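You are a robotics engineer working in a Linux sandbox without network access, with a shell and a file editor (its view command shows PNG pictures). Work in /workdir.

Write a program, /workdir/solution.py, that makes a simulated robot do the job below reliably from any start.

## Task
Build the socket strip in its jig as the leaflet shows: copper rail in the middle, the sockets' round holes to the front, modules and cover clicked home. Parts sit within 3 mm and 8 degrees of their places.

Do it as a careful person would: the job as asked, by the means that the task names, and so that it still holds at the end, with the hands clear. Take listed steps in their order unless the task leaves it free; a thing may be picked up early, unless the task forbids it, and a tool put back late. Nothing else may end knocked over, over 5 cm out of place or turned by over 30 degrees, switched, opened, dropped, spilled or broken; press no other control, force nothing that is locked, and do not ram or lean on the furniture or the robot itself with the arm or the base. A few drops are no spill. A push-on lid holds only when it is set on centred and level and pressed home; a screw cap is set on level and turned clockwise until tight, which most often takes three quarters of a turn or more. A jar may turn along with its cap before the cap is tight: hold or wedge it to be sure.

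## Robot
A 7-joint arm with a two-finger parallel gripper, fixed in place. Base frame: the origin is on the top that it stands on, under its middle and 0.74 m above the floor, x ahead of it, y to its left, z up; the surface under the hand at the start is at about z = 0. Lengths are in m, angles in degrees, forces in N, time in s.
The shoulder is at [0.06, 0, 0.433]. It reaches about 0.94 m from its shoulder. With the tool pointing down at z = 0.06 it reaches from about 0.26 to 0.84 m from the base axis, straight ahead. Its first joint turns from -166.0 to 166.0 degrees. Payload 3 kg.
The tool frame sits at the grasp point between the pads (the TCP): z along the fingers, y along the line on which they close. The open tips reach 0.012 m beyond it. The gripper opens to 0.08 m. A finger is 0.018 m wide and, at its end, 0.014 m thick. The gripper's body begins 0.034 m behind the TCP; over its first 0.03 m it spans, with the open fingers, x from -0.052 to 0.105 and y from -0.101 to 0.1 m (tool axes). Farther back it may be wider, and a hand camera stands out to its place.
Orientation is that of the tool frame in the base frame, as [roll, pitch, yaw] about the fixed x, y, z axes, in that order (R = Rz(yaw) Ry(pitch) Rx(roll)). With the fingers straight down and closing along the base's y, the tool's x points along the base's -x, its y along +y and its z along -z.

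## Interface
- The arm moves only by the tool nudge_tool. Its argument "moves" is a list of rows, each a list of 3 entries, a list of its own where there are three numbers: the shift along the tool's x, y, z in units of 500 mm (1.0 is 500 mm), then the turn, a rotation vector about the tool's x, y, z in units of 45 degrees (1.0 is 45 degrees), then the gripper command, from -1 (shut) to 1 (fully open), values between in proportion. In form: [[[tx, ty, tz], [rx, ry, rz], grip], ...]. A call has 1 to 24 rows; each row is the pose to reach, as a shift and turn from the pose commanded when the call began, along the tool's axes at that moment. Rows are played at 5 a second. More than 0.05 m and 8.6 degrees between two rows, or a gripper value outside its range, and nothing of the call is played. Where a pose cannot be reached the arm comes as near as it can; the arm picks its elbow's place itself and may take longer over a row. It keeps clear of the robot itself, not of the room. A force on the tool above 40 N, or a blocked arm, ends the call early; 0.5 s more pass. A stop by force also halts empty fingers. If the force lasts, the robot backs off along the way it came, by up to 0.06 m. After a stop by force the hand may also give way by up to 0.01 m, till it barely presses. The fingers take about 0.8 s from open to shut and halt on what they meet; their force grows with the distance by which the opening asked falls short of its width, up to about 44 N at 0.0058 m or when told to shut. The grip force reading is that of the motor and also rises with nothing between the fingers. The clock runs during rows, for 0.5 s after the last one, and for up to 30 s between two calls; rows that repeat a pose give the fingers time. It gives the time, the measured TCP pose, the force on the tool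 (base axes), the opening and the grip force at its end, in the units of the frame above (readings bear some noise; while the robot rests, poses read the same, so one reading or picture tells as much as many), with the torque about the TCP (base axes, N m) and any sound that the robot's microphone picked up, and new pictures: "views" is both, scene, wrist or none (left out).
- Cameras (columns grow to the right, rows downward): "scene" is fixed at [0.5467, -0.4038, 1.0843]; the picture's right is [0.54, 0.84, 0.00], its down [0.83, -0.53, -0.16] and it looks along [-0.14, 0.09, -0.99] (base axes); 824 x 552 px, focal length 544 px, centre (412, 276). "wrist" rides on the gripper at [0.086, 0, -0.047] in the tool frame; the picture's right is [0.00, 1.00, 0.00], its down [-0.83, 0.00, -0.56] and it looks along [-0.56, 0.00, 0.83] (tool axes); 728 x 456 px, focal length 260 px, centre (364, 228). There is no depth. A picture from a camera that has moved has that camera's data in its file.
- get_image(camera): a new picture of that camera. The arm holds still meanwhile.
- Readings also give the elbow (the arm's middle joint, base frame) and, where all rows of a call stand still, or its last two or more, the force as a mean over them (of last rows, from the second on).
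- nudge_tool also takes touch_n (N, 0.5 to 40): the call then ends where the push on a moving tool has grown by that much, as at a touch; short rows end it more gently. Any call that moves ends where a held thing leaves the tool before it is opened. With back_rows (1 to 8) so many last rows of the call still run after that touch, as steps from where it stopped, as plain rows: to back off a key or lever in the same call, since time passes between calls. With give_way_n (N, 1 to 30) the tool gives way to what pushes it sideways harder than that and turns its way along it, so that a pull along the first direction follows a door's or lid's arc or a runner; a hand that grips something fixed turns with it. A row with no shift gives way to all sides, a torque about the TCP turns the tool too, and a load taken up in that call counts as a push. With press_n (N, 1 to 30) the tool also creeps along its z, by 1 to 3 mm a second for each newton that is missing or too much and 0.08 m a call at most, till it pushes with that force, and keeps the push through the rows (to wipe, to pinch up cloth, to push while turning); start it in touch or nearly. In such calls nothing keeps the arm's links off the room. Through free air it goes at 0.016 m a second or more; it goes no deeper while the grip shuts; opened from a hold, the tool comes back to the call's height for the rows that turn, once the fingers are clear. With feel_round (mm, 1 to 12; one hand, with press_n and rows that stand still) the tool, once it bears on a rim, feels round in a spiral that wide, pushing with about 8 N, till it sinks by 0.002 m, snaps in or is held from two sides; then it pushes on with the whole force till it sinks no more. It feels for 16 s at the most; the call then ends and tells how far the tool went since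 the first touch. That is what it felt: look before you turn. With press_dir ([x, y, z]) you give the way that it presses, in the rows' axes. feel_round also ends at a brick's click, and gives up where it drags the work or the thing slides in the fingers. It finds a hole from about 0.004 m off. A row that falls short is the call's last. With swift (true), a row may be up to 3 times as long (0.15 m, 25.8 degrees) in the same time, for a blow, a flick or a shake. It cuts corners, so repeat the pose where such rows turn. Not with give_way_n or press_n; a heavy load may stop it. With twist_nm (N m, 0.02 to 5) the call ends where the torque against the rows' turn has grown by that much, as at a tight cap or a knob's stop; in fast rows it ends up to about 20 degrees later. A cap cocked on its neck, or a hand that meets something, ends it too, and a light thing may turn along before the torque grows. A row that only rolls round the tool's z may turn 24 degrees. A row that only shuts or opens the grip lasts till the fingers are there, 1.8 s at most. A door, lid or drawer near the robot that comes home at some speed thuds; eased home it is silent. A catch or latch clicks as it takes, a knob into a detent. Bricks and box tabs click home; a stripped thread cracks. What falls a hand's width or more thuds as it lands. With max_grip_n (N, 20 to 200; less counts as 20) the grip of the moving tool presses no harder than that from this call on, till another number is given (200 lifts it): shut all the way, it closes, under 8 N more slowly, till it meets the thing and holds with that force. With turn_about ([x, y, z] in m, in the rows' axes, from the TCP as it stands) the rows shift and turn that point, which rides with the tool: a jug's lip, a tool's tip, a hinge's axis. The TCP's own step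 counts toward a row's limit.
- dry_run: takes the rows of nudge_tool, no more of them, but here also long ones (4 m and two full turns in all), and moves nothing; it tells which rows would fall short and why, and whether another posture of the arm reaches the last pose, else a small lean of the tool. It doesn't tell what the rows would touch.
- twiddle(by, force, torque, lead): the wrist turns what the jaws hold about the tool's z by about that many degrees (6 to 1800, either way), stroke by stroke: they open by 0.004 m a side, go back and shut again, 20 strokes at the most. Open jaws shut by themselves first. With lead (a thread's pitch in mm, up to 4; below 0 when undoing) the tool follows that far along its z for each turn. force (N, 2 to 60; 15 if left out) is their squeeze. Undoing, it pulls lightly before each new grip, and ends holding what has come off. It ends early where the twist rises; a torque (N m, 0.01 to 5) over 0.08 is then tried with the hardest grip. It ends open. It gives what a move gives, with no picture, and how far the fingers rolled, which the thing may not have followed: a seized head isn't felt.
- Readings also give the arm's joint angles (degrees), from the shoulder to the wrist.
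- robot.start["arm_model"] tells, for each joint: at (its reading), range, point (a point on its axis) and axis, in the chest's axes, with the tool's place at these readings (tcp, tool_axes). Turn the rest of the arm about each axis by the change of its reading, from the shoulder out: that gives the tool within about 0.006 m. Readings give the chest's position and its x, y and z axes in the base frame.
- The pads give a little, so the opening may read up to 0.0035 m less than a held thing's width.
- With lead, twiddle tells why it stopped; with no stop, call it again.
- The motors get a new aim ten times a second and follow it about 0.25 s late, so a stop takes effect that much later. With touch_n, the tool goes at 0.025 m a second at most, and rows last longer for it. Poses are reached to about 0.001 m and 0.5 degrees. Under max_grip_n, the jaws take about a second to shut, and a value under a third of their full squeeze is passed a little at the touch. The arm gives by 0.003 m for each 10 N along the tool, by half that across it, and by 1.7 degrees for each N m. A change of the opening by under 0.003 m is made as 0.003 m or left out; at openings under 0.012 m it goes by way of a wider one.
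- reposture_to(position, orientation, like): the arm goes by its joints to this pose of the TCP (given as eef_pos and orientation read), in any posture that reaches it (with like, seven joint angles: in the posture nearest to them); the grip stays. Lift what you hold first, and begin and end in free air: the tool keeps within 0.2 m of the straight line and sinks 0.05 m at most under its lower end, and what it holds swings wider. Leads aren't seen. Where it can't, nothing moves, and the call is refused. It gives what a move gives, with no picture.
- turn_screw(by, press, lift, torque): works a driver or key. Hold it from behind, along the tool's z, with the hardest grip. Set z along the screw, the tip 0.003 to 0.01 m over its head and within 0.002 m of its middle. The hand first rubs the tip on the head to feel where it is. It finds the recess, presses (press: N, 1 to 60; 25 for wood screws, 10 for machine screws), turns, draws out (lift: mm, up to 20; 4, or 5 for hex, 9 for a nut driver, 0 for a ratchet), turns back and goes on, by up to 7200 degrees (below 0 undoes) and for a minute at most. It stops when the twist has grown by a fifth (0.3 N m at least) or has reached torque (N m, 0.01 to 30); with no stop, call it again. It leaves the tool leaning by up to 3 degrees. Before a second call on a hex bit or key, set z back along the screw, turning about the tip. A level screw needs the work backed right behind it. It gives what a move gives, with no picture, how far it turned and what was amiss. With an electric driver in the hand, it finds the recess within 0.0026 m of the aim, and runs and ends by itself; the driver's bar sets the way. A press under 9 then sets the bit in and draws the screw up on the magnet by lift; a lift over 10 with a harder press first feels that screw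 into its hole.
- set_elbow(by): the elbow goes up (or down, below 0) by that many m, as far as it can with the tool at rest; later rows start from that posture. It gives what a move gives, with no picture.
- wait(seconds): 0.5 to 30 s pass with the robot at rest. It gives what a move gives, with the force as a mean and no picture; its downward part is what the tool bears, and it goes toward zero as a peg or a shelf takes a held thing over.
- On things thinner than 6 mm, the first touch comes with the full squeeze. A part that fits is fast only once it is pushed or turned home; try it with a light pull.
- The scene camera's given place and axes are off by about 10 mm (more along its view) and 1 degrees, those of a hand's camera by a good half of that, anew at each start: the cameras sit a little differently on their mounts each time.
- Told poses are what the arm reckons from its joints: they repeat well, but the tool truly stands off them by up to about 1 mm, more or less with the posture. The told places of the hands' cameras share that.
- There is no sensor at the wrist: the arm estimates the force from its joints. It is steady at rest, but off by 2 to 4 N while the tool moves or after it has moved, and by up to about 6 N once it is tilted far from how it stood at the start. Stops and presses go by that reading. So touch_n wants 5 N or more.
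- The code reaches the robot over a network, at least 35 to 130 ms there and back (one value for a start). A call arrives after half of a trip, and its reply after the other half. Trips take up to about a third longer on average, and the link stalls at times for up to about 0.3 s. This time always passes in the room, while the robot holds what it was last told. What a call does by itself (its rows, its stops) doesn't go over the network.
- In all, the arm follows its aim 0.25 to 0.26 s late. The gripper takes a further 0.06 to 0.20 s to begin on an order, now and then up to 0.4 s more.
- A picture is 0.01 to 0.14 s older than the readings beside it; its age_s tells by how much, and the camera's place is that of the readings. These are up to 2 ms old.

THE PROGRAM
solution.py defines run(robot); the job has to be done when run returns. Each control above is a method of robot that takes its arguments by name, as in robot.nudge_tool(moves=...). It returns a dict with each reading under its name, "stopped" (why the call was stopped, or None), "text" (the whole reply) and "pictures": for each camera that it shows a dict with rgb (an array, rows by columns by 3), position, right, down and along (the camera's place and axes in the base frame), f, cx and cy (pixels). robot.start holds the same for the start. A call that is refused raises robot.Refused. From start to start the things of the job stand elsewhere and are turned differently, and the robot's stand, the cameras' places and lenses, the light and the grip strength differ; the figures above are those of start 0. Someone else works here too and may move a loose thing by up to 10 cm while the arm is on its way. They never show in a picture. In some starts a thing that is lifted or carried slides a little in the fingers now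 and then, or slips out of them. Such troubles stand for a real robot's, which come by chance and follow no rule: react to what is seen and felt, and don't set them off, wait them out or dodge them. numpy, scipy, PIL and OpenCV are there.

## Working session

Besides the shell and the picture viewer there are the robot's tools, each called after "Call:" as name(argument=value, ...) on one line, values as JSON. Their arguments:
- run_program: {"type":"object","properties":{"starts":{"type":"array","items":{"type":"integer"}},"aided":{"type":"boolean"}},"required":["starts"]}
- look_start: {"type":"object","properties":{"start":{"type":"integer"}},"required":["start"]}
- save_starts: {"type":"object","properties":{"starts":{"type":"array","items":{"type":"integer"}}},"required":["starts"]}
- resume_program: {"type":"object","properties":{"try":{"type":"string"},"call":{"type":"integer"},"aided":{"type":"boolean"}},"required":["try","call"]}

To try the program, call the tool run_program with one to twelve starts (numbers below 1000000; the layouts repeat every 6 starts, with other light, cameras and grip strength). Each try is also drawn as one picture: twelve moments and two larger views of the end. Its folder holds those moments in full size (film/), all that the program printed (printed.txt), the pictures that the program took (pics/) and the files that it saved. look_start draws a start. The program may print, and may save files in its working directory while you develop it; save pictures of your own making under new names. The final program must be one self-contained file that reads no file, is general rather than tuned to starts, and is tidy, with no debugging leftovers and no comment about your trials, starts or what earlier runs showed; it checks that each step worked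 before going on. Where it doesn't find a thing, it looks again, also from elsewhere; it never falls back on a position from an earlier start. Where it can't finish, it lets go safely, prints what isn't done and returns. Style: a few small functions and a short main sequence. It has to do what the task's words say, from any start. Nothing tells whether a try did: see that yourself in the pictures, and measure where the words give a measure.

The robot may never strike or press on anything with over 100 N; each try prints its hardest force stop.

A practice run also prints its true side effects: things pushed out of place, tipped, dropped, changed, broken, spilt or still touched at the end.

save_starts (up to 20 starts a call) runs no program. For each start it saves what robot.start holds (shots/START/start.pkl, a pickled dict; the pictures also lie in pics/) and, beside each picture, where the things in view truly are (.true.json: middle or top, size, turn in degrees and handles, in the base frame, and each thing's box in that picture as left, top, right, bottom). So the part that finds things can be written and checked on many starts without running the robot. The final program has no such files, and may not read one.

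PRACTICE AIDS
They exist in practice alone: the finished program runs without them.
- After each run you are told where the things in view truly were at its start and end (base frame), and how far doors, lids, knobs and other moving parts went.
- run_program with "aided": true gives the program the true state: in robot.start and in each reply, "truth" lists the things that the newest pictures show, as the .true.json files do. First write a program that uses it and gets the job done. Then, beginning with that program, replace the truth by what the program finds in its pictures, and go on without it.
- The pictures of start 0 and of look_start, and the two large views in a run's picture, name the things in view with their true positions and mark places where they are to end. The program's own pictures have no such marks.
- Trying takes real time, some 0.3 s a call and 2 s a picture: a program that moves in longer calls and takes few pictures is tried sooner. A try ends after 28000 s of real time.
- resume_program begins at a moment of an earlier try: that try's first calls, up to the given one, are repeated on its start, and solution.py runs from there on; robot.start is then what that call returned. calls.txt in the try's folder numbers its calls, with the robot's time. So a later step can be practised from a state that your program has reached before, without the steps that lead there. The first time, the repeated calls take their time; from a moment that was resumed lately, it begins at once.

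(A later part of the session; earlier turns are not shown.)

```bash
cd /workdir; cat src/c_view.py src/d_search.py
```

```text
# ---------------------------------------------------------------- pictures and pose fitting

CAMERA = shift(0.086, 0, -0.047) @ turn(y=-34.23) @ turn(z=90)
OPPONENT = np.float32([[1 / 3, 1 / 3, 1 / 3], [0.8, -0.8, 0], [0.4, 0.4, -0.8]])


def nudged(pose, change):
    """A pose changed along and about its own axes (mm and degrees)."""
    return pose @ shift(*change[:3] * MM) @ turn(*change[3:])


def fingers(opening, tips=13):
    """The boxes that the two fingers fill, in the tool's frame."""
    half_open = opening / 2 / MM
    return np.array([box(-half, half, side * (half_open + inner), side * (half_open + outer), z0, z1)
                     for side in SIDES for half, inner, outer, z0, z1 in ((10, 0, 15, -9, tips), (12, 1, 22, -22, -9),
                                                        (13, 1, 30, -60, -22))]) * MM


def hidden(points, eye, solids, pose):
    """Which points lie behind one of the boxes as seen from the eye."""
    start = apply(inverse(pose), points)[:, None]
    ray = apply(inverse(pose), eye) - start + 1e-12
    near, far = np.sort([(solids[:, 0] + 0.3 * MM - start) / ray, (solids[:, 1] - 0.3 * MM - start) / ray], axis=0)
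    return (np.maximum(near.max(axis=2), 0) < np.minimum(far.min(axis=2), 1)).any(axis=1)


class View:
    """A picture of the wrist camera. mount is the correction of the camera's told pose."""

    def __init__(self, picture, opening, mount):
        self.rgb = picture["rgb"].astype(np.float32)
        self.colour = cv2.GaussianBlur(self.rgb @ OPPONENT.T, (0, 0), 0.6)
        self.focal, self.centre = picture["f"], np.array([picture["cx"], picture["cy"]]) - 0.5
        self.told = shift(*picture["position"])
        axes = np.transpose([picture[axis] for axis in ("right", "down", "along")])
        self.told[:3, :3] = Rotation.from_matrix(axes).as_matrix()
        self.tool = self.told @ inverse(CAMERA)
        self.opening, self.mount = opening, mount

    @property
    def camera(self):
        return nudged(self.told, self.mount)

    def project(self, points):
        local = apply(inverse(self.camera), points)
        return local[..., :2] / np.maximum(local[..., 2:], 1e-3) * self.focal + self.centre

    def on_level(self, pixels, z):
        """The points at height z that these pixels show."""
        camera, flat = self.camera, (np.asarray(pixels) - self.centre) / self.focal
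        rays = flat @ camera[:3, :2].T + camera[:3, 2]
        return camera[:3, 3] + rays * (z - camera[2, 3]) / np.minimum(rays[..., 2:], -1e-3)

    def sees(self, points, things=(), margin=4):
        pixels = self.project(points)
        seen = ((pixels > margin) & (pixels < 2 * self.centre - margin)).all(axis=1)
        for solids, pose in [(fingers(self.opening), self.tool), *things]:
            if seen.any():
                seen[seen] = ~hidden(points[seen], self.camera[:3, 3], solids, pose)
        return seen

    def edges(self, points, tangents, bright, reach):
        """Looks for an edge within reach pixels of each point. Gives the edges' places,
        their normals, and weights from 0 to 1 that grow with the contrast."""
        pixels = self.project(points)
        along = unit(self.project(points + tangents * 1e-4) - pixels)
        normals = along[:, ::-1] * [1, -1]
        steps = np.arange(-reach - 1, reach + 1.25, 0.5)
        line = pixels[:, None] + normals[:, None] * steps[:, None]
        profile = sum(cv2.remap(self.colour, np.float32(line + along[:, None] * side), None, cv2.INTER_CUBIC,
                                borderMode=cv2.BORDER_REPLICATE) for side in (-1.2, 0, 1.2)) / 3
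        slope = profile[:, 2:] - profile[:, :-2]
        strength = np.linalg.norm(slope, axis=2)
        strength = np.where(bright[:, None] * slope[..., 0] < 0, 0, strength)
        before, middle, after = strength[:, :-2], strength[:, 1:-1], strength[:, 2:]
        peaks = (middle >= before) & (middle > after)
        best = np.argmax(peaks * np.sqrt(middle) / (1 + (steps[2:-2] / reach) ** 2), axis=1)
        before, middle, after, peak = (a[np.arange(len(best)), best] for a in (before, middle, after, peaks))
        offset = steps[2:-2][best] + 0.25 * peak * (before - after) / np.minimum(before + after - 2 * middle, -1e-6)
        return pixels + normals * offset[:, None], normals, peak * middle ** 2 / (middle ** 2 + 6 ** 2)


def fit(shape, pose, views, freedom, things=(), reaches=(6, 4, 2.5, 1.5, 1.5), axes=None, calibrate=False):
    """Moves a shape's edges onto those in the views. freedom is the expected error of the pose
    (3 x mm, 3 x degrees); things are the (boxes, pose) that may hide it. With calibrate, the
    camera's mount is corrected too. Gives the pose and the share of its edges that were found."""
    spread = np.r_[freedom, [8, 8, 8, 1, 1, 1] if calibrate else []] + 1e-6
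    change, mount, share = np.zeros(len(spread)), views[0].mount.copy(), 0.0

    frame = shift(*pose[:3, 3])
    frame[:3, :3] = np.eye(3) if axes is None else axes[:3, :3]
    local = inverse(frame) @ pose

    def misses(change, matches):
        if calibrate:
            views[0].mount[:] = mount + change[6:]
        moved = nudged(frame, change[:6]) @ local
        return np.concatenate([((view.project(apply(moved, points)) - places) * normals).sum(axis=1)
                               for view, points, places, normals, _ in matches])

    for reach in reaches:
        moved, matches = nudged(frame, change[:6]) @ local, []
        points, tangents = apply(moved, shape.points), shape.tangents @ moved[:3, :3].T
        for view in views:
            seen = view.sees(points, [(shape.solids, moved), *things])
            if seen.any():
                matches.append((view, shape.points[seen],
                                *view.edges(points[seen], tangents[seen], shape.bright[seen], reach)))
        if sum(len(match[1]) for match in matches) < 12:
            return pose, 0.0
        contrast, base = np.concatenate([match[4] for match in matches]), misses(change, matches)
        slopes = np.array([(misses(change + step, matches) - base) / 0.01 for step in np.eye(len(spread)) * 0.01]).T
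        step = np.zeros(len(spread))
        for scale in (reach, reach / 2, reach / 3, reach / 3):
            weights = contrast / (1 + ((base + slopes @ step) / scale) ** 2) / reach ** 2
            step = -np.linalg.solve(slopes.T * weights @ slopes + np.diag(spread ** -2),
                                    slopes.T * weights @ base + change / spread ** 2)
        change = change + step
        share = np.mean(contrast * np.exp(-misses(change, matches) ** 2))
    return nudged(frame, change[:6]) @ local, share


# ---------------------------------------------------------------- finding things

ON_TABLE, ANYHOW = (8, 8, 0, 0, 0, 4), (8, 8, 4, 2, 2, 4)
LEVELS = (0, 7, 13, 20)


def blurred(image, sigma):
    return cv2.GaussianBlur(np.float32(image), (0, 0), sigma)


def tint(rgb):
    """A colour apart from its brightness."""
    level = np.log(rgb + 5)
    return level - level.mean(axis=-1, keepdims=True)


def painted(view, kind):
    """Which pixels have the colour of a kind of thing."""
    hue, tolerance, palest, richest, darkest, lightest = PAINTS[kind]
    hues, saturations, values = cv2.split(cv2.cvtColor(blurred(view.rgb, 0.7), cv2.COLOR_RGB2HSV))
    values /= np.median(values)
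    return ((np.abs((hues - hue + 180) % 360 - 180) <= tolerance) & (saturations >= palest) & (saturations <= richest)
            & (values >= darkest) & (values <= lightest))


def grain(view, sigma, things, level):
    """Strength and direction of the edges round each pixel, as the square of a complex number.
    The edges of the fingers and of known things that stand above a level are left out."""
    across, down = (cv2.Sobel(view.colour, cv2.CV_32F, *axis, scale=1 / 8) for axis in ((1, 0), (0, 1)))
    field = ((down - 1j * across) ** 2).sum(axis=2) / ((across ** 2 + down ** 2).sum(axis=2) + 4 ** 2)
    coarse = np.mgrid[2:field.shape[1]:4, 2:field.shape[0]:4].T
    free = view.sees(view.on_level(coarse.reshape(-1, 2), level + MM), things, margin=0).reshape(coarse.shape[:2])
    field *= cv2.erode(cv2.resize(np.float32(free), field.shape[::-1]), np.ones((3, 3)))
    return np.pad(blurred(field.real, sigma) + 1j * blurred(field.imag, sigma), 1)


def agreement(view, field, points, tangents):
    """How well each row of edge points follows the edges in a picture."""
    pixels = view.project(points)
    along = (view.project(points + tangents * MM) - pixels) @ [1, -1j]
    columns, rows = np.clip(pixels + 1.5, 0, np.array(field.shape[::-1]) - 1).astype(int).transpose(2, 0, 1)
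    return (field[rows, columns] * np.exp(2j * np.angle(along))).real.mean(axis=1)


def slid_to_end(view, pose):
    """A held rail's pose, slid along it to where its colour ends against the grey shell; its long edges don't tell that."""
    side = np.sign(apply(inverse(pose), view.camera[:3, 3])[0])
    places = np.arange(65, 135, 0.1)
    places = places[view.sees(apply(pose, np.outer(places, [side * MM, 0, 0])), margin=1)]
    foot = np.array([view.project(apply(pose @ shift(y=y * MM), np.outer(places, [side * MM, 0, 0]))) for y in (-1, 0, 1)])
    red, _, blue = cv2.remap(blurred(view.rgb, 0.8), np.float32(foot), None, cv2.INTER_CUBIC).mean(axis=0).T
    warmth = np.log((red + 10) / (blue + 10))
    rough = places[np.argmax(np.cumsum(np.clip(warmth - np.median(warmth[-30:]) - 0.2, -0.15, 0.15)))]
    end = places[np.argmin(np.gradient(red - blue) * (np.abs(places - rough) < 1))]
    return pose @ shift((end - 97.5) * side * MM)


class Thing:
    """form is the thing's kind, except for a rail that lies on its side."""

    def __init__(self, kind, pose):
        self.kind, self.form, self.pose = kind, kind, pose
        self.in_hand, self.seated, self.lost = None, False, False

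    @property
    def shape(self):
        return SHAPES[self.form]


class Scene:
    """The things that have been found, the colour of the table under them, and the share
    of a thing's edges that has to be seen in this light for it to count as found."""

    def __init__(self):
        self.things, self.vacant, self.bench, self.enough = [], [], None, 0.4

    def all(self, kind):
        return [thing for thing in self.things if thing.kind == kind]

    def solids(self, *left_out):
        return [(STAND, np.eye(4))] + [(thing.shape.solids, thing.pose) for thing in self.things
                                       if thing not in left_out and not thing.lost]

    def spots(self, view, thing, anchor, pitch, radius):
        """Places near a thing's last one that have its colour, with table round about."""
        breadth = np.ptp(thing.shape.solids[0], axis=0)[:2].min() * view.focal / (view.camera[2, 3] - anchor[2])
        bare = np.zeros(view.rgb.shape[:2], bool)
        if self.bench is not None:
            bare = np.linalg.norm(tint(blurred(view.rgb, 1)) - self.bench, axis=2) < 0.08
        likely = blurred(painted(view, thing.kind) & ~bare, max(0.3 * breadth, pitch / 2))[::pitch, ::pitch] > 0.15
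        if self.bench is not None and not thing.lost:
            likely &= blurred(bare[::pitch, ::pitch], max(breadth, 10) / pitch) > 0.1
        spots = view.on_level(np.argwhere(likely)[:, ::-1] * pitch, anchor[2])
        spots = spots[np.linalg.norm((spots - thing.pose[:3, 3])[:, :2], axis=1) < radius]
        return spots[view.sees(spots, self.solids(thing))]

    def guesses(self, view, thing, rest, radius, count=4):
        """The poses, lying in one way on the table, that agree best with a picture."""
        shape, body = thing.shape, thing.shape.solids[0]
        anchor = apply(rest, np.r_[body.mean(axis=0)[:2], body[1, 2]])
        pitch = int(max(2, np.linalg.norm(np.ptp(shape.bounds, axis=0)) * view.focal / view.camera[2, 3] / 45))
        spots = self.spots(view, thing, anchor, pitch, radius)
        if not len(spots):
            return []
        shown = ~hidden(shape.points, apply(inverse(rest), [0, 0, 1]), shape.solids, np.eye(4))
        swing = 45 if thing.kind == "leaflet" else 180
        turns = np.array([turn(z=yaw_of(thing.pose) + yaw) @ shift(*-anchor) @ rest for yaw in range(-swing, swing, 5)])
        points = np.array([apply(pose, shape.points[shown]) for pose in turns])
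        tangents = shape.tangents[shown] @ turns[:, :3, :3].transpose(0, 2, 1)
        field = grain(view, 0.7 * pitch, self.solids(thing), rest[2, 3])
        pairs = np.indices((len(spots), len(turns))).reshape(2, -1).T
        for samples, kept in ((16, 8000), (160, 2000)):
            some = np.linspace(0, shown.sum() - 1, samples).astype(int)
            scores = [agreement(view, field, spots[spot, None] + points[:, some][yaw], tangents[:, some][yaw])
                      for spot, yaw in (part.T for part in np.array_split(pairs, len(pairs) * samples // 10 ** 5 + 1))]
            pairs = pairs[np.argsort(-np.concatenate(scores))[:kept]]
        poses = []
        while len(pairs) and len(poses) < count:
            spot, yaw = pairs[0]
            poses.append(shift(*spots[spot]) @ turns[yaw])
            apart = np.linalg.norm(spots[pairs[:, 0]] - spots[spot], axis=1) > 0.3 * np.ptp(shape.bounds, axis=0)[:2].min()
            pairs = pairs[apart | ((pairs[:, 1] - yaw + 3) % 36 > 6)]
        return poses

    def best_fit(self, thing, poses, views, freedom=ON_TABLE):
        """Fits a thing from several poses, then from the winner's twins. Gives the best pose and its share."""
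        others = self.solids(thing)

        def best(starts):
            fits = [fit(thing.shape, start, views, freedom, others) for start in starts]
            fits = [(pose, share) for pose, share in fits if gap(thing.shape.solids, pose, others) > -4 * MM]
            return max(fits, key=lambda result: result[1], default=(thing.pose, 0.0))

        pose, share = best(poses)
        if share > 0.25:
            pose, share = best([pose] + [pose @ twin for twin in TWINS.get(thing.form, ())])
        if thing.form in TWO_WAY and pose[:3, 0] @ thing.pose[:3, 0] < 0:
            pose = pose @ turn(z=180)
        return pose, share

    def find(self, thing, views, radius):
        """Looks for a thing within a radius of its pose, and corrects the pose if it is found."""
        for view in views:
            guesses = self.guesses(view, thing, RESTS.get(thing.kind, np.eye(4)), radius)
            guesses = [fit(thing.shape, guess, [view], ON_TABLE)[0] for guess in guesses]
            pose, share = self.best_fit(thing, guesses + [thing.pose] * (thing in self.things), views)
            if share > self.enough * (1.35 if thing.kind == "leaflet" else 1):
                thing.pose = pose
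                return True
        return False

    def recover(self, thing, views):
        """Looks for a lost thing; it may have fallen onto others, and a rail onto its side."""
        results = []
        for thing.form in (thing.kind, FLAT) if thing.kind in RAILS else (thing.kind,):
            guesses = [guess for level in LEVELS for guess in self.guesses(views[0], thing, shift(z=level * MM), 0.4)]
            results.append((*self.best_fit(thing, guesses, views, ANYHOW), thing.form))
        pose, share, thing.form = max(results, key=lambda result: result[1])
        if share > self.enough:
            thing.pose, thing.lost = pose, False
        return not thing.lost

    def learn_bench(self, view, jig):
        """Takes the table's colour from a band round the jig."""
        band = apply(jig.pose, Shape(jig.shape.solids, outline(440, 130, -8)).points)
        columns, rows = view.project(band[view.sees(band)]).astype(int).T
        self.bench = np.median(tint(view.rgb[rows, columns]), axis=0)
```

```bash
cd /workdir; cat src/e_plan.py src/f_arm.py
```

```text
# ---------------------------------------------------------------- reach and room

HAND = np.array([box(-35, 35, -100, 100, -100, -37), box(-53, 107, -19, 19, -85, -34), block(92, 92, -250, -100)]) * MM
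TABLE = (np.array([block(4000, 4000, -100, 0)]) * MM, np.eye(4))
HOVER = 45 * MM
EASY = 14
TIPPED = shift(0, 5 * MM, -7.7 * MM)
DETOURS = ((0, 0), (20, 0), (45, 0), (80, 0), (0, 60), (130, 0), (25, 120), (200, 0), (80, 160), (280, 0))


def raised(pose, height):
    return shift(z=height) @ pose


def backed(pose, distance=HOVER):
    return pose @ shift(z=-distance)


def station(frame, x, y, z, heading, pitch):
    """The tool's pose that puts the camera at a point of a frame."""
    pose = frame @ turn(z=heading) @ DOWN @ turn(y=pitch)
    pose[:3, 3] = apply(frame, [x, y, z]) - pose[:3, :3] @ CAMERA[:3, 3]
    return pose


class Chain:
    """The arm's joints."""

    def __init__(self, start):
        model = start["arm_model"]
        self.zero, self.axes = np.array(model["at"]), unit(np.array(model["axis"]))
        self.points = np.add(model["point"], start["chest position"])
        self.tip = shift(*np.add(model["tcp"], start["chest position"]))
        self.tip[:3, :3] = Rotation.from_matrix(np.transpose(model["tool_axes"])).as_matrix()
        self.low, self.high = (np.array(model["range"]) + [5, -5]).T
        self.low[2:5], self.high[2:5] = (-40, 38, -100), (40, 171, 100)

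    def links(self, joints):
        steps = [shift(*point) @ turn(*axis * angle) @ shift(*-point)
                 for point, axis, angle in zip(self.points, self.axes, joints - self.zero)]
        return list(itertools.accumulate(steps, np.matmul))

    def tool(self, joints):
        return self.links(joints)[-1] @ self.tip

    def forearm(self, joints):
        """Boxes round the forearm and the wrist."""
        links = self.links(joints)
        centres = np.linspace(apply(links[3], self.points[3]), apply(links[5], self.points[5]), 5)
        return centres[:, None] + np.array([[-55], [55]]) * MM

    def solve(self, goal, seed=None):
        """The joints for a pose of the tool, with the elbow up, or None."""
        if seed is None:
            bearing = np.degrees(np.arctan2(goal[1, 3], goal[0, 3] - self.points[0, 0]))
            seed = [bearing, 20, 0, 125, 0, 30, (bearing - yaw_of(goal) + 45) % 360 - 225]

        def misses(joints):
            error = self.tool(joints) - goal
            return np.r_[error[:3, 3] / MM, error[:3, :3].ravel() * 200, 0.02 * joints[2:5:2]]

        result = least_squares(misses, np.clip(seed, self.low + 1, self.high - 1), bounds=(self.low, self.high), max_nfev=40)
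        return result.x if np.abs(result.fun[:12]).max() < 0.5 else None


class Grasp:
    """A way to hold a part. pose is the tool's, in the part's frame, as the fingers shut; held is the
    same once the part is lifted, and release as it is let go at its seat."""

    def __init__(self, kind, heading, pitch, roll, offset):
        body, twist = SHAPES[kind].solids[0], abs((heading + 45) % 90 - 45)
        level = turn(z=heading) @ shift(-offset * MM, 0, GRIP_HEIGHTS[kind] * MM) @ DOWN @ turn(y=pitch)
        self.pose = level @ shift(z=10 * MM) @ turn(x=roll) @ shift(z=-10 * MM)
        self.heading = heading
        self.held = level if kind in RAILS else self.pose
        self.release = raised(self.held, 5.3 * MM * (kind in RAILS))
        self.width = 2 * np.abs(apply(inverse(level), corners_of(body))[:, 1]).max()
        self.opening = min(self.width + (7 if kind == FLAT else 12.5) * MM, 80 * MM)
        self.cost = abs(pitch) / 2 + 2 * abs(roll) + 1.5 * twist + abs(offset) / 2 + (heading != 180)


@functools.cache
def seating_grasps(kind):
    """Grasps across a part, with the hand nearly upright. A rail is held off its middle, so
    that the camera sees its end, and it rolls into line with the pads as they shut."""
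    rolls = (0, 5, -5, 10, -10, 14, -14, 18, -18, 22, -22) if kind in RAILS else (0,)
    offsets = (-28,) if kind in RAILS else (0, 30, -30, 60, -60) if kind in ("shell", "cover") else (0,)
    return [Grasp(kind, *way) for way in itertools.product((0, 180), (0, 8, -8, 15), rolls, offsets)]


@functools.cache
def fetching_grasps(form):
    """Grasps from any side, good enough to bring a module out of a tight place, or a fallen rail to the jig's edge."""
    if form == FLAT:
        ways = itertools.product((0, 180), [0], [0], [side * offset for side in SIDES for offset in (35, 50, 65, 80, 95)])
    else:
        offsets = (0, np.ptp(SHAPES[form].solids[0], axis=0).min() / MM / 3)
        ways = itertools.product(range(0, 360, 15), (0, -10, 15, 25, 35, 45, 55), (0, 10, -10, 20, -20), offsets)
    return [Grasp(form, *way) for way in ways] if form in ("socket", FLAT, *POCKETS) else []


class Planner:
    """Chooses grasps and routes that the arm can reach and that keep it clear of things."""

    def __init__(self, chain, scene):
        self.chain, self.scene, self.margin = chain, scene, 2.5 * MM

    def room(self, tool, opening, obstacles, approach=0.0):
        """The gap round the hand at a pose, and on the last stretch of its way there."""
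        hand = np.concatenate([HAND, fingers(opening, tips=10)])
        hand[:, 0, 2] -= approach
        return gap(hand, tool, [TABLE, *obstacles])

    def arm_room(self, joints):
        return gap(self.chain.forearm(joints), np.eye(4), [(leaflet.shape.solids, leaflet.pose)
                                                           for leaflet in self.scene.all("leaflet")])

    def grasp_room(self, part, pose, hold, opening):
        return self.room(pose @ hold, opening, [*self.scene.solids(part), (part.shape.solids, pose)], HOVER)

    def strain(self, tool):
        """How awkward the arm stands at a pose and on the way in; infinite where it can't get there."""
        postures = []
        for pose in (tool, backed(tool)):
            postures.append(self.chain.solve(pose))
            if postures[-1] is None or self.arm_room(postures[-1]) < 0:
                return np.inf
        slack = np.minimum(postures - self.chain.low, self.chain.high - postures)
        return np.abs(postures)[:, 2:5:2].mean() / 3 + 2 * max(0, 8 - slack.min())

    def allows(self, part, pose, hold, opening, slack=0.0, strain=np.inf):
        return self.grasp_room(part, pose, hold, opening) > self.margin - slack and self.strain(pose @ hold) < strain

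    def picks(self, part, pose, choice, worst=np.inf):
        """The grasps that can take a part lying at a pose, the best first."""
        rooms = [self.grasp_room(part, pose, grasp.pose, grasp.opening) for grasp in choice]
        queue = sorted((choice[i].cost - 6 * min(room / MM, 6), i, False) for i, room in enumerate(rooms) if room > self.margin)
        while queue:
            cost, i, solved = heapq.heappop(queue)
            if solved:
                yield choice[i]
            elif (strain := self.strain(pose @ choice[i].pose)) < worst:
                heapq.heappush(queue, (cost + strain, i, True))

    def vacancies(self, part):
        """Places on the table where a part can be put down, each with its pose once it is let go."""
        poses = [place @ turn(z=yaw) for place in self.scene.vacant for yaw in (0, 90, -90, 180)]
        return [(pose, pose) for pose in poses if gap(part.shape.solids, pose, self.scene.solids(part)) > 8 * MM]

    def ledges(self, rail):
        """The same for the edges of the jig's plate, over which a flat rail tips upright."""
        spots = [(x, 48.5) for x in range(175, 100, -15)], [(0, 201.2), (15, 201.2), (30, 201.2)]
        poses = [self.scene.all("jig")[0].pose @ turn(z=yaw) @ shift(x * side * MM, y * MM)
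                 for yaw in (0, 180, 90, 270) for x, y in spots[yaw % 180 > 0] for side in SIDES]
        return [(pose, pose @ TIPPED) for pose in poses
                if gap(rail.shape.solids, pose @ TIPPED @ shift(y=4 * MM), self.scene.solids(rail)) > 3 * MM]

    def plan(self, part, seat):
        """A grasp, with the stopover from which the part has to be taken anew if that grasp
        can't seat it. None where the part can't be taken."""
        seats = functools.cache(lambda grasp: self.allows(part, seat, grasp.release, grasp.opening, strain=EASY))

        def direct(pose):
            return next(filter(seats, self.picks(part, pose, seating_grasps(part.kind), worst=EASY)), None)

        def by_way_of(stopovers):
            useful = functools.cache(lambda i: direct(stopovers[i][1]))
            for grasp in self.picks(part, part.pose, fetching_grasps(part.form)):
                for i, (pose, _) in enumerate(stopovers):
                    if self.allows(part, pose, grasp.held, grasp.opening, strain=EASY) and useful(i):
                        return grasp, pose
            return None

        if part.form == FLAT:
            return by_way_of(self.ledges(part)) or by_way_of(self.vacancies(part))
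        grasp = direct(part.pose)
        return (grasp, None) if grasp else by_way_of(self.vacancies(part))

    def drag(self, rail):
        """Poses of the shut fingers that slide a rail along, then aside, until there is room to take it; or None."""
        others, level = self.scene.solids(rail), shift(*rail.pose[:3, 3]) @ turn(z=yaw_of(rail.pose))
        tight = min(gap(rail.shape.solids, raised(rail.pose, 1.5 * MM), others), 0) - 0.5 * MM
        presses = [level @ shift(x * MM, y * MM, rail.shape.bounds[1, 2] + 14 * MM) @ turn(z=heading) @ DOWN
                   for x in (0, 40, -40) for y in (0, 6, -6, 11, -11) for heading in (90, 270, 180)]
        slides = itertools.product((0, 30, -30, 55, -55, 80, -80, 120, -120, 170, -170),
                                   (0, 4, -4, 9, -9, 16, -16, 30, -30), (0, 3, -3, 6, -6))
        for x, y, yaw in sorted(slides, key=lambda slide: np.abs(slide) @ [1, 1, 3])[1:]:
            steps = [level @ shift(x * MM * along, y * MM * aside) @ turn(z=yaw * aside) @ inverse(level)
                     for along, aside in ((0, 0), (1 / 3, 0), (2 / 3, 0), (1, 0), (1, 0.5), (1, 1))]
            if (all(gap(rail.shape.solids, raised(step @ rail.pose, 1.5 * MM), others) > tight for step in steps)
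                    and any(self.room(tool, grasp.opening + 4 * MM, others) > 2 * MM and self.strain(tool) < EASY
                            for grasp in fetching_grasps(FLAT) for tool in [steps[-1] @ level @ grasp.pose])):
                for press in presses:
                    path = [step @ press for step in steps]
                    if all(self.room(raised(pose, -2 * MM), 0, others) > 0.5 * MM for pose in path) and self.strain(press) < EASY:
                        return path[0], path[3], path[5]
        return None

    def clear(self, start, end, opening, load, margin):
        """Whether hand, load and arm keep a margin on the way between two postures."""
        obstacles = self.scene.solids(load)
        for joints in np.linspace(start, end, int(np.abs(end - start) @ [0.6, 0.6, 0.3, 0.4, 0.2, 0.2, 0.2]) + 2):
            tool = self.chain.tool(joints)
            if (self.room(tool, opening, obstacles) < margin or self.arm_room(joints) < 0
                    or load and gap(load.shape.solids, tool @ load.in_hand, obstacles) < margin):
                return False
        return True

    def route(self, start, goal, opening, load):
        """Postures that lead to a pose by the least detour up and away from the leaflet; None if there is no way."""
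        end = self.chain.solve(goal)
        if end is None:
            return None
        away = sum(unit(leaflet.pose[:3, 2] * [1, 1, 0]) for leaflet in self.scene.all("leaflet")) + np.zeros(3)

        @functools.cache
        def aside(side, up, out):
            joints = (start, end)[side]
            if up + out == 0:
                return joints
            moved = self.chain.solve(shift(*away * out * MM) @ raised(self.chain.tool(joints), up * MM), joints)
            return moved if moved is not None and self.clear(joints, moved, opening, load, MM) else None

        detours = sorted(itertools.product(DETOURS, DETOURS), key=np.sum)
        for margin, (leave, arrive) in itertools.product((14, 7, 3), detours):
            first, last = aside(0, *leave), aside(1, *arrive)
            if first is not None and last is not None and self.clear(first, last, opening, load, margin * MM):
                swing = np.linspace(first, last, int(abs(last - first)[0] / 45) + 2)[1:]
                return [first] * any(leave) + list(swing) + [end] * any(arrive)
        return None


# ---------------------------------------------------------------- the arm

class Mishap(Exception):
    """A step went wrong and can be tried again."""


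class Arm:
    """Moves the tool. Its poses are those that go with the wrist camera's told place."""

    def __init__(self, robot):
        self.robot, self.reply, self.opening = robot, robot.start, robot.start["width"]
        self.chain, self.mount, self.bias = Chain(robot.start), np.zeros(6), np.zeros(3)
        self.aim, self.snapped, self.emptied = self.pose, False, False

    @property
    def pose(self):
        pose = shift(*self.bias + self.reply["eef_pos"])
        pose[:3, :3] = Rotation.from_euler("xyz", self.reply["orientation"], degrees=True).as_matrix()
        return pose

    @property
    def joints(self):
        return np.array(self.reply["joint angles"])

    @property
    def width(self):
        return self.reply["width"]

    def note(self, reply):
        self.reply = reply
        self.snapped |= "snap" in str(reply.get("heard"))
        self.emptied |= "left the tool" in str(reply["stopped"])

    def move(self, goal, step=0.04, rest=0, **options):
        """Goes straight to a pose. Tells whether it got there without a stop."""
        change = inverse(self.aim) @ goal
        along, about = change[:3, 3], turn_of(change)
        count = min(22, 1 + int(max(np.linalg.norm(along) / step, np.linalg.norm(about) / 8)))
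        grip = float(np.clip(self.opening / 0.04 - 1, -1, 1))
        rows = [[list(along * share / 0.5), list(about * share / 45), grip] for share in np.linspace(0, 1, count + 1)[1:]]
        self.note(self.robot.nudge_tool(moves=rows + rows[-1:] * rest, **options))
        arrived = not self.reply["stopped"] and not any("reach" in key for key in self.reply)
        self.aim = goal if arrived else self.pose
        return arrived

    def settle(self, goal, **options):
        """Goes to a pose, then makes up for what the joints fall short by."""
        arrived = self.move(goal, rest=1, **options)
        for _ in range(3):
            miss = (self.pose - goal)[:3, 3] * [1, 1, 0]
            if not arrived or np.linalg.norm(miss) < 0.5 * MM:
                break
            self.aim = shift(*0.7 * miss) @ goal
            arrived = self.move(goal, rest=1)
        return arrived

    def grip(self, opening):
        self.opening = opening
        self.move(self.aim, rest=2)

    def swing(self, joints):
        """Goes by the joints to a posture, or in short straight moves if that is refused. Tells whether it got there."""
        goal = self.chain.tool(joints)
        angles = Rotation.from_matrix(goal[:3, :3]).as_euler("xyz", degrees=True)
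        try:
            self.note(self.robot.reposture_to(position=list(goal[:3, 3]), orientation=list(angles), like=list(joints)))
        except self.robot.Refused:
            path = np.linspace(self.joints, joints, 2 + int(np.abs(joints - self.joints).max() / 15))[1:]
            return all(self.move(self.chain.tool(posture)) for posture in path)
        self.aim = self.pose
        return not self.reply["stopped"]

    def look(self):
        view = View(self.robot.get_image(camera="wrist")["pictures"]["wrist"], self.width, self.mount)
        self.bias, self.aim = view.tool[:3, 3] - self.reply["eef_pos"], view.tool
        return view
```

```bash
cd /workdir; cat src/g_job.py; cat dev/drop.py dev/log.py dev/mk.sh dev/l.sh dev/ed.py
```

```text
# ---------------------------------------------------------------- the job

JIG_STATIONS = ((0, -0.03, 0.3, 270, 25), (0, -0.05, 0.2, 270, 0), (0, -0.03, 0.16, 225, 0),
                (-0.1, 0, 0.14, 180, 0), (0, 0.03, 0.2, 135, 0), (0, 0.05, 0.2, 90, 0))
TABLE_STATIONS = ((-0.15, 0, 0.3, 150, 34), (0.15, 0.08, 0.3, 90, 34), (0.15, -0.08, 0.3, 270, 34))
FIRST_TOUCH = {"socket": 5.5 * MM}
SILENT = ("shell", "boot")
RAIL_TOUCH = 25.5 * MM
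NUDGES = [shift(x * MM, y * MM) for x, y in ((0, 0), (0, 0), (0.8, 0), (-0.8, 0), (0, 0.8), (0, -0.8))]


class Failure(Exception):
    """The job can't be finished."""


class Assembly:
    def __init__(self, robot):
        self.robot, self.arm, self.scene = robot, Arm(robot), Scene()
        self.planner = Planner(self.arm.chain, self.scene)
        self.base = self.load = None

    # ---- getting about

    def travel(self, goal):
        route = self.planner.route(self.arm.joints, goal, self.arm.width, self.load)
        if route is None:
            raise Mishap("there is no clear way")
        for joints in route:
            arrived = self.arm.swing(joints)
            self.check_load()
            if not arrived:
                raise Mishap("the arm didn't get there")

    def check_load(self):
        """Follows the held part. If the fingers are empty, it is taken to lie somewhere below them."""
        if part := self.load:
            part.pose = self.arm.pose @ part.in_hand
            if self.arm.emptied or self.arm.width < np.ptp(part.shape.solids[0], axis=0).min() / 2 + MM:
                part.pose, part.lost, self.load = shift(*part.pose[:2, 3]) @ turn(z=yaw_of(part.pose)), True, None
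                raise Mishap("the fingers are empty")

    def views_from(self, stations):
        """Pictures from those of the tool's poses that it can get to."""
        for pose in stations:
            with contextlib.suppress(Mishap):
                self.travel(pose)
                yield self.arm.look()

    # ---- finding the kit

    def overviews(self):
        """Pictures from high above the work that the room's camera looks at, then from beside it."""
        camera = self.robot.start["pictures"]["scene"]
        middle = camera["position"] - np.multiply(camera["along"], camera["position"][2] / camera["along"][2])
        shoulder = shift(*self.arm.chain.points[0, :2])
        bearing = np.degrees(np.arctan2(*(middle - shoulder[:3, 3])[1::-1]))
        self.arm.opening = 12 * MM
        self.arm.move(raised(self.arm.aim, max(0, 0.42 - self.arm.aim[2, 3])))
        return self.views_from(station(shoulder @ turn(z=bearing + side), 0.45, 0, 0.55, heading, 34)
                               for side in (0, 15, -15) for heading in (90, 270))

    def find_jig(self, more):
        """Finds the jig in two pictures taken opposite ways round. It lies halfway between
        where they show it, and the difference gives a first correction of the camera's mount."""
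        for views in zip(more, more):
            jig, twin = Thing("jig", np.eye(4)), Thing("jig", np.eye(4))
            if self.scene.find(jig, views[:1], 1.0) and self.scene.find(twin, views[1:], 1.0):
                error = (twin.pose - jig.pose)[:3, 3] / 2
                if np.linalg.norm(error) > 40 * MM or jig.pose[:3, 0] @ twin.pose[:3, 0] < 0.99:
                    continue
                jig.pose, self.arm.mount[:3] = shift(*error) @ jig.pose, error @ views[0].told[:3, :3] / MM
                self.base, self.scene.things = jig, [jig]
                self.scene.learn_bench(views[0], jig)
                return list(views)
        raise Failure("the jig wasn't found")

    def calibrate(self, views):
        """Corrects the camera's mount and the jig's pose, and learns how well edges show."""
        jig = self.base
        jig.pose, share = fit(jig.shape, jig.pose, views, ON_TABLE, self.scene.solids(jig),
                              reaches=(8, 6, 4, 2.5, 1.5, 1.5), calibrate=True)
        self.scene.enough = 0.64 * share
        if share < 0.45:
            raise Failure("the jig couldn't be measured")

    def discover(self, kind, views, more):
        """Adds a thing to the scene; takes more pictures until one shows it."""
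        thing = Thing(kind, self.base.pose)
        while not self.scene.find(thing, views, 0.7):
            views.insert(0, next(more, None))
            if views[0] is None:
                raise Failure(f"the {kind} wasn't found")
        self.scene.things.append(thing)

    def survey(self):
        more = self.overviews()
        views = self.find_jig(more)
        self.calibrate(views)
        self.discover("leaflet", views, more)
        for view in self.views_from(station(self.base.pose, *place) for place in JIG_STATIONS):
            views.append(view)
            self.calibrate(views)
        self.calibrate(views)
        views[:0] = self.views_from(station(self.base.pose, *place) for place in TABLE_STATIONS)
        more = self.views_from(station(self.base.pose, x, y, 0.25, heading, 34) for heading in (270, 180, 90)
                               for x in (0.25, -0.25, 0) for y in (-0.08, 0.1))
        for kind in ("rack", "cover", *(step[0] for step in STEPS if step[0] not in ("cover", *RAILS))):
            self.discover(kind, views, more)
        self.find_rails(views)

    def find_rails(self, views):
        """Measures the rail in each slot of the rack; the reddest is the copper one."""
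        rails, redness = [], []
        for y in (-30, 0, 30):
            rail = Thing("brass", self.scene.all("rack")[0].pose @ shift(0, y * MM, 6 * MM))
            rail.pose, _ = self.scene.best_fit(rail, [rail.pose @ shift(x * MM) for x in range(-16, 17, 4)], views)
            spine = apply(rail.pose, np.linspace([-90, 0, 11], [90, 0, 11]) * MM)
            pixels = [view.project(spine[view.sees(spine, self.scene.solids())]).astype(int).T for view in views]
            redness.append(sum(int(painted(view, "copper")[rows, columns].sum()) - int(painted(view, "brass")[rows, columns].sum())
                               for view, (columns, rows) in zip(views, pixels)))
            rails.append(rail)
        rails[np.argmax(redness)].kind = "copper"
        self.scene.things += rails

    def hunt(self, part):
        """Looks round about for a part that isn't where it was, then measures it from close by."""
        frame = shift(*part.pose[:2, 3]) @ turn(z=yaw_of(self.base.pose))
        stations = (station(frame, x, y, z, heading, 25) for z in (0.2, 0.3)
                    for heading, x, y in ((90, 0.05, -0.1), (270, 0, 0), (180, -0.05, -0.1), (90, -0.05, 0), (180, 0.05, 0)))
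        self.arm.opening, views = 12 * MM, []
        self.arm.move(backed(self.arm.aim, 20 * MM))
        for view in itertools.islice(self.views_from(stations), 7):
            views.insert(0, view)
            if len(views) > 2 and self.scene.recover(part, views):
                break
        else:
            raise Failure(f"the {part.kind} is lost")
        if part.kind in RAILS:
            frame = shift(*part.pose[:3, 3]) @ turn(z=yaw_of(part.pose))
            close = list(self.views_from(station(frame, 0, 0.05 * side, 0.1, 180 - 90 * side, 0) for side in SIDES))
            part.pose, _ = self.scene.best_fit(part, [part.pose], close + views[:2 - len(close)], ANYHOW)

    # ---- moving parts

    def choose(self, kind, seat):
        """A loose part of a kind with a plan for it. Fallen ones and those near the arm's base are the hardest and go last."""
        loose = [part for part in self.scene.all(kind) if not part.seated]
        for part in loose:
            if part.lost:
                self.hunt(part)
        loose.sort(key=lambda part: (part.form == FLAT, -np.linalg.norm(part.pose[:2, 3] - self.arm.chain.points[0, :2])))
        for self.planner.margin, part in itertools.product((2.5 * MM, 1.2 * MM), loose):
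            if plan := self.planner.plan(part, seat):
                return part, *plan
        return loose[-1], None, None

    def make_room(self, part):
        """Drags a rail that the fingers can't get round under their shut tips."""
        path = part.kind in RAILS and self.planner.drag(part)
        if not path:
            raise Failure(f"the {part.kind} can't be reached")
        start, part.lost = path[0], True
        self.travel(backed(start))
        self.arm.grip(0)
        self.arm.move(backed(start, 5 * MM), step=0.02, rest=1)
        self.arm.move(start, step=0.003)
        self.arm.move(start, rest=6, press_n=10)
        for pose in path[1:]:
            if not self.arm.move(pose, step=0.008, press_n=10):
                break
        self.arm.aim = self.arm.pose
        self.arm.move(backed(self.arm.aim), step=0.02)

    def approach(self, part, grasp):
        """Hovers over a part and measures it. Tells whether it still lies as the grasp was planned."""
        expected = part.pose
        self.travel(backed(part.pose @ grasp.pose))
        self.arm.grip(min(80 * MM, grasp.opening + 10 * MM))
        view, share = self.arm.look(), 0.0
        if part.kind in RAILS:
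            pose, share = fit(part.shape, part.pose, [view], (0, 3, 0, 0, 0, 1), self.scene.solids(part), axes=part.pose)
        if share > self.scene.enough:
            part.pose = pose
        elif part.form == FLAT or not self.scene.find(part, [view], 0.15):
            part.lost = True
            return False
        change = inverse(expected) @ part.pose
        return (np.linalg.norm(change[:3, 3]) < 12 * MM and np.linalg.norm(turn_of(change)) < 8
                and self.planner.allows(part, part.pose, grasp.pose, grasp.opening, slack=MM))

    def take(self, part, grasp):
        goal = part.pose @ grasp.pose
        self.arm.opening = grasp.opening
        self.arm.settle(backed(goal))
        if not self.arm.move(goal, step=0.01, touch_n=12):
            raise Mishap("the hand met something")
        if part.form == FLAT:
            self.arm.move(raised(goal, -1.5 * MM))
        self.arm.grip(0)
        self.arm.emptied = False
        part.in_hand, self.load = inverse(grasp.held), part
        if part.kind == "shell":
            self.scene.vacant = [part.pose @ shift(x) for x in (0, 0.06, -0.06, 0.12, -0.12)]
        self.check_load()
        self.arm.move(backed(goal), step=0.02)
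        self.check_load()

    def let_go(self, opening):
        self.arm.grip(opening)
        self.load = None
        self.arm.move(backed(self.arm.aim), step=0.02)

    def set_down(self, part, pose, opening):
        goal = pose @ inverse(part.in_hand)
        self.travel(backed(goal))
        self.arm.move(raised(goal, 10 * MM))
        self.arm.move(raised(goal, -MM), step=0.005, touch_n=8)
        self.check_load()
        self.let_go(max(opening, 24 * MM))
        part.pose, part.lost = pose, part.form == FLAT

    def measure_load(self, view):
        """Corrects the held part's place in the hand; it can slide and swivel between the pads."""
        part = self.load
        shape = part.shape.squashed(view.opening) if part.kind == "boot" else part.shape
        (pose, share), (slid, slid_share) = (
            fit(shape, view.tool @ part.in_hand, [view], freedom, reaches=reaches, axes=view.tool)
            for freedom, reaches in (((1, 0.5, 0.5, 0.3, 0.3, 0.5), (5, 3, 1.5, 1.5)),
                                     ((5, 0.5, 5, 0.3, 5, 0.5), (16, 10, 6, 4, 2.5, 1.5, 1.5))))
        part.pose = slid if slid_share > max(share + 0.08, 0.4) else pose
        if part.kind in RAILS:
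            part.pose = slid_to_end(view, pose)
        part.in_hand = inverse(view.tool) @ part.pose

    def measure_base(self, view):
        pose, share = fit(self.base.shape, self.base.pose, [view], (1, 1, 0, 0, 0, 0.3),
                          self.scene.solids(self.base), reaches=(4, 2.5, 1.5, 1.5))
        if share > 0.3:
            change = pose @ inverse(self.base.pose)
            for thing in self.scene.things:
                if thing.seated or thing is self.base:
                    thing.pose = change @ thing.pose

    def push_home(self, part, goal):
        """Pushes the held part down in small steps; the arm's lag tells the force. Tells whether it went home."""
        touch = FIRST_TOUCH.get(part.kind, 1.5 * MM)
        self.arm.move(raised(goal, touch), step=0.01, touch_n=12)
        while not self.arm.snapped:
            height, lag = self.arm.pose[2, 3] - goal[2, 3], self.arm.pose[2, 3] - self.arm.aim[2, 3]
            if part.kind in SILENT and lag > 2.5 * MM and height < 1.5 * MM:
                return True
            if lag > (4.5 * MM if height > touch + 2 * MM else 10.5 * MM) or height < -8 * MM:
                self.arm.move(self.arm.aim, rest=3)
                self.arm.move(raised(goal, height), rest=2)
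                return self.arm.snapped
            self.arm.move(raised(goal, self.arm.aim[2, 3] - goal[2, 3] - 2 * MM))
            self.check_load()
        return True

    def insert(self, part, grasp, place, nudge):
        self.travel(backed(self.base.pose @ place @ grasp.release))
        view = self.arm.look()
        self.measure_load(view)
        self.measure_base(view)
        goal = self.base.pose @ nudge @ place @ inverse(part.in_hand)
        self.arm.settle(raised(goal, 40 * MM))
        self.arm.snapped = False
        if part.kind in RAILS:
            done = self.arm.settle(raised(goal, 5.3 * MM), step=0.01, touch_n=12)
        else:
            done = self.push_home(part, goal)
        self.check_load()
        if not done:
            self.arm.move(raised(goal, HOVER), step=0.02)
            raise Mishap("it didn't go in")
        self.let_go(grasp.opening)
        part.pose = self.base.pose @ place

    def height_at(self, touch):
        """How far above a pose the shut fingers meet something."""
        self.arm.move(raised(touch, 12 * MM))
        self.arm.move(raised(touch, -1.5 * MM), step=0.005, rest=1)
        height = self.arm.pose[2, 3] - touch[2, 3]
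        self.arm.move(raised(touch, 12 * MM))
        return height

    def bed_rail(self, place, grasp):
        """Feels whether both ends of a rail are down. A high end is pinched into line and drawn off the wall under it."""
        middle = self.base.pose @ place @ shift(z=RAIL_TOUCH) @ turn(z=grasp.heading) @ DOWN
        for draw in (0, 2, 2, -3, None):
            self.arm.opening = 0
            heights = [self.height_at(middle @ shift(x)) for x in (-0.05, 0.05)]
            bedded = max(heights) < 2 * MM and np.ptp(heights) < 1.5 * MM
            if bedded or draw is None:
                self.arm.move(raised(self.arm.aim, HOVER - 12 * MM))
                return bedded
            side = np.sign(heights[1] - heights[0])
            pinch = raised(middle @ shift(side * 0.05), 1.5 * MM)
            self.arm.opening = grasp.opening
            self.arm.move(raised(pinch, 10 * MM), rest=1)
            self.arm.settle(pinch, step=0.005)
            self.arm.grip(0)
            self.arm.settle(pinch @ shift(-side * draw * MM))
            self.arm.grip(grasp.opening)
            self.arm.move(raised(pinch, 10 * MM))

    def sits(self, part, place):
        """Checks in a picture that a part is in its place."""
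        view = self.arm.look()
        self.measure_base(view)
        pose, share = fit(part.shape, self.base.pose @ place, [view], (2, 2, 2, 1, 1, 1), self.scene.solids(part))
        error = inverse(self.base.pose @ place) @ pose
        part.pose = self.base.pose @ place
        return share > 0.3 and np.abs(error[:3, 3]).max() < 2.8 * MM and np.linalg.norm(turn_of(error)) < 5

    def install(self, kind, place):
        nudges = itertools.cycle(NUDGES)
        for _ in range(16):
            try:
                if not self.load:
                    part, grasp, stopover = self.choose(kind, self.base.pose @ place)
                    if grasp is None:
                        self.make_room(part)
                    if grasp is None or not self.approach(part, grasp):
                        continue
                    self.take(part, grasp)
                if stopover is not None:
                    self.set_down(part, stopover, grasp.opening)
                    continue
                self.insert(part, grasp, place, next(nudges))
                if kind in RAILS and not self.bed_rail(place, grasp) or not self.sits(part, place):
                    raise Failure(f"the {kind} isn't in its place")
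                part.seated = True
                if kind == "shell":
                    self.base = part
                return
            except Mishap as mishap:
                print(f"{kind}: {mishap}")
                if not self.load:
                    self.arm.move(backed(self.arm.aim, max(0, 0.075 - self.arm.aim[2, 3])))
        raise Failure(f"the {kind} couldn't be put in")


def run(robot):
    job = Assembly(robot)
    try:
        job.survey()
        for kind, *place in STEPS:
            job.install(kind, shift(*np.multiply(place, MM)))
    except Failure as failure:
        print(f"Not finished: {failure}.")
    job.arm.move(raised(job.arm.aim, 0.1))

# ======== forced drops ========
import os
_dropped=set(); _rng=[None]
DROP=RAILS; NSTEPS=4
@_wrap(Assembly,'take')
def _(old,s,part,grasp):
    old(s,part,grasp)
    if _rng[0] is None: _rng[0]=np.random.default_rng(int(time.time()*1000)%100000)
    r=_rng[0]
    if part.kind in DROP and id(part) not in _dropped:
        _dropped.add(id(part)); J=s.base.pose
        d=J[:3,:3]@np.array([r.uniform(-12,20),r.uniform(-45,8),r.uniform(-10,5)])*MM
        rot=[r.uniform(-22,22),r.uniform(-5,5),r.uniform(-6,6)]
        print('  DROP',d*1000,np.round(rot))
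        s.arm.move(shift(*d)@s.arm.aim@turn(*rot),rest=1); s.arm.grip(s.arm.width+.016); s.arm.grip(0); s.arm.emptied=True; s.check_load()
STEPS=STEPS[:NSTEPS]


# ======== development logging ========
import pickle, time, sys
np.set_printoptions(suppress=True, linewidth=200, precision=1)
_print=print
def print(*a):
    with open('log.txt','a') as f: _print(*a,file=f)
    if not str(a[0]).startswith((' ','==')): _print(*[str(x)[:150] for x in a])
_J=[None]; _N=[0]; _T0=time.time()
def _d(A,B):
    D=inverse(A)@B; return np.r_[D[:3,3]*1000,turn_of(D)].round(1)
def _p(T): return f"({T[0,3]*1000:.1f},{T[1,3]*1000:.1f},{T[2,3]*1000:.1f}) yaw {yaw_of(T):.1f} tilt {np.degrees(np.arccos(np.clip(abs(T[2,2]),0,1))):.1f}"
def _wrap(cls,name):
    def deco(f):
        old=getattr(cls,name); setattr(cls,name,lambda s,*a,**k:f(old,s,*a,**k))
    return deco
_fit=fit; _S=[]
def fit(*a,**k):
    r=_fit(*a,**k); _S.append(r); return r
def _tail(s):
    r=s.reply; return f"t{r['time_s']:.0f} F{r['wrist_force']} w{r['width']*1000:.1f} g{r['grip_force']}"+''.join(f' {k}={v}' for k,v in r.items() if v and (k in('heard','stopped') or 'reach' in k or 'hardest' in k))
@_wrap(Arm,'look')
def _(old,s):
    g=s.robot.get_image; got=[]
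    class R:
        def get_image(_,**k): got.append(g(**k)); return got[0]
    r=s.robot; s.robot=R(); v=old(s); s.robot=r; _N[0]+=1; v.name=str(_N[0]); J=_J[0]
    pickle.dump({'pic':got[0]['pictures']['wrist'],'width':s.width,'mount':s.mount.copy(),'bench':J.scene.bench,'vacant':J.scene.vacant,'enough':J.scene.enough,'lost':[t.lost for t in J.scene.things],'forms':[t.form for t in J.scene.things],'truth':got[0].get('truth'),'things':[(t.kind,t.pose,t.in_hand if t is J.load else None,t.seated) for t in J.scene.things],'joints':s.joints},open(f'v{_N[0]:03d}.pkl','wb'))
    print(f'  look v{_N[0]} bias',s.bias*1000)
    for t in J.scene.things:
        if t.lost or t.form==FLAT:
            for x in got[0].get('truth') or []:
                if np.linalg.norm(np.subtract(x['centre'][:2],t.pose[:2,3]))<.12 and t.kind in x['name'].replace('strip ',''): print('  TRUTH',x['name'],x['centre'],x['yaw'],'tilt',x['tilt'],x['foot_top_z'])
    return v
@_wrap(Arm,'move')
def _(old,s,goal,*a,**k):
    r=old(s,goal,*a,**k); print('    move',sys._getframe(2).f_code.co_name,_d(goal,s.pose),_tail(s)); return r
@_wrap(Arm,'swing')
def _(old,s,q):
    g=s.robot.reposture_to; rb=s.robot
    class R:
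        Refused=rb.Refused; nudge_tool=staticmethod(rb.nudge_tool)
        def reposture_to(_,**k):
            try: return g(**k)
            except rb.Refused as e: print('!   refused',str(e)); raise
    s.robot=R(); r=old(s,q); s.robot=rb; print('    swing' if r else '!   swing',q.round(),'off',np.abs(s.joints-q).max().round(),f'z{s.pose[2,3]*1000:.0f}',_tail(s)); return r
_gi=Grasp.__init__
def _g(s,k,*w): _gi(s,k,*w); s.way=tuple(int(x) for x in w)
Grasp.__init__=_g
@_wrap(Assembly,'__init__')
def _(old,s,r): _J[0]=s; pickle.dump({k:v for k,v in r.start.items() if k!='pictures'},open('start.pkl','wb')); old(s,r)
@_wrap(Scene,'best_fit')
def _(old,s,t,*a):
    r=old(s,t,*a); s.last=getattr(s,'last',[])+[round(float(r[1]),2)]; return r
@_wrap(Scene,'find')
def _(old,s,t,views,*a,**k):
    P=t.pose; s.last=[]; t0=time.time(); r=old(s,t,views,*a,**k); print('  find' if r else '  NOFIND',t.kind,s.last,_p(t.pose),_d(P,t.pose) if t in s.things else '',f'{time.time()-t0:.0f}s'); return r
@_wrap(Scene,'recover')
def _(old,s,t,views):
    s.last=[]; t0=time.time(); r=old(s,t,views); print('  recover' if r else '  NORECOVER',t.form,s.last,_p(t.pose),f'{time.time()-t0:.0f}s'); return r
@_wrap(Assembly,'hunt')
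def _(old,s,t): old(s,t); print('  hunted',t.form,_p(t.pose),s.scene.last[-1],[round(float(x[1]),2) for x in _S[-3:]])
@_wrap(Planner,'drag')
def _(old,s,t):
    t0=time.time(); r=old(s,t); print('  drag',r and [_p(x) for x in r],f'{time.time()-t0:.0f}s'); return r
@_wrap(Assembly,'calibrate')
def _(old,s,v): r=old(s,v); print(f'  mount{len(v)}',s.arm.mount.round(2).tolist(),'share',round(_S[-1][1],2),_p(s.base.pose)); return r
@_wrap(Assembly,'find_rails')
def _(old,s,v): s.scene.last=[]; old(s,v); print('  rails',s.scene.last,[(t.kind,_p(t.pose)) for t in s.scene.things[-3:]])
@_wrap(Assembly,'choose')
def _(old,s,*a):
    t0=time.time(); r=old(s,*a); print('  plan',r[0].kind,_p(r[0].pose),r[1] and r[1].way,'via '+_p(r[2]) if r[2] is not None else '',s.planner.margin*1000,f'{time.time()-t0:.0f}s'); return r
@_wrap(Assembly,'measure_load')
def _(old,s,v):
    P=v.tool@s.load.in_hand; n=len(_S); r=old(s,v); print('  load',_d(P,s.load.pose),[(round(float(x[1]),2),_d(P,x[0]).tolist()) for x in _S[n:]]); return r
@_wrap(Assembly,'measure_base')
def _(old,s,v):
    P=s.base.pose; old(s,v); print('  base',_d(P,_S[-1][0]),round(_S[-1][1],2))
@_wrap(Assembly,'sits')
def _(old,s,part,place):
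    r=old(s,part,place); print('  sits' if r else '! sits',part.kind,_d(s.base.pose@place,_S[-1][0]),round(_S[-1][1],2)); return r
@_wrap(Assembly,'install')
def _(old,s,kind,place): print('==',kind,f'real {time.time()-_T0:.0f}s'); return old(s,kind,place)
_ste=slid_to_end
def slid_to_end(v,P):
    r=_ste(v,P); print('  end',_d(P,r)[0]); return r
@_wrap(Assembly,'bed_rail')
def _(old,s,*a):
    r=old(s,*a); print('  bed' if r else '! bed',r); return r
#!/bin/bash
cd /workdir; cat src/[a-g]_*.py "$@" > solution.py; python -m py_compile solution.py
#!/bin/bash
# compact view of a log: dev/l.sh RUN [from-pattern] [to-pattern]
sed -n "/${2:-.}/,/${3:-zzzz}/p" /workdir/runs/$1*/log.txt | grep -v '^    swing\|move take.*F[^s]*$\|move grip\|move let_go' | sed 's/move push_home//; s/ bias.*//; s/stopped=stopped in row/STOP/; s/ tilt 0.0//; s/-0\. /0 /g; s/  */ /g' | cut -c1-${W:-125}
def sub(f,a,b,n=1):
    s=open(f).read(); assert s.count(a)>=1,(f,a); open(f,'w').write(s.replace(a,b) if n==0 else s.replace(a,b,n))
def between(f,a,b,new):
    s=open(f).read(); i=s.index(a); j=s.index(b,i); open(f,'w').write(s[:i]+new+s[j:])
p,c,d,e,f,g,l=['/workdir/'+x for x in ('src/b_parts.py','src/c_view.py','src/d_search.py','src/e_plan.py','src/f_arm.py','src/g_job.py','dev/log.py')]
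```

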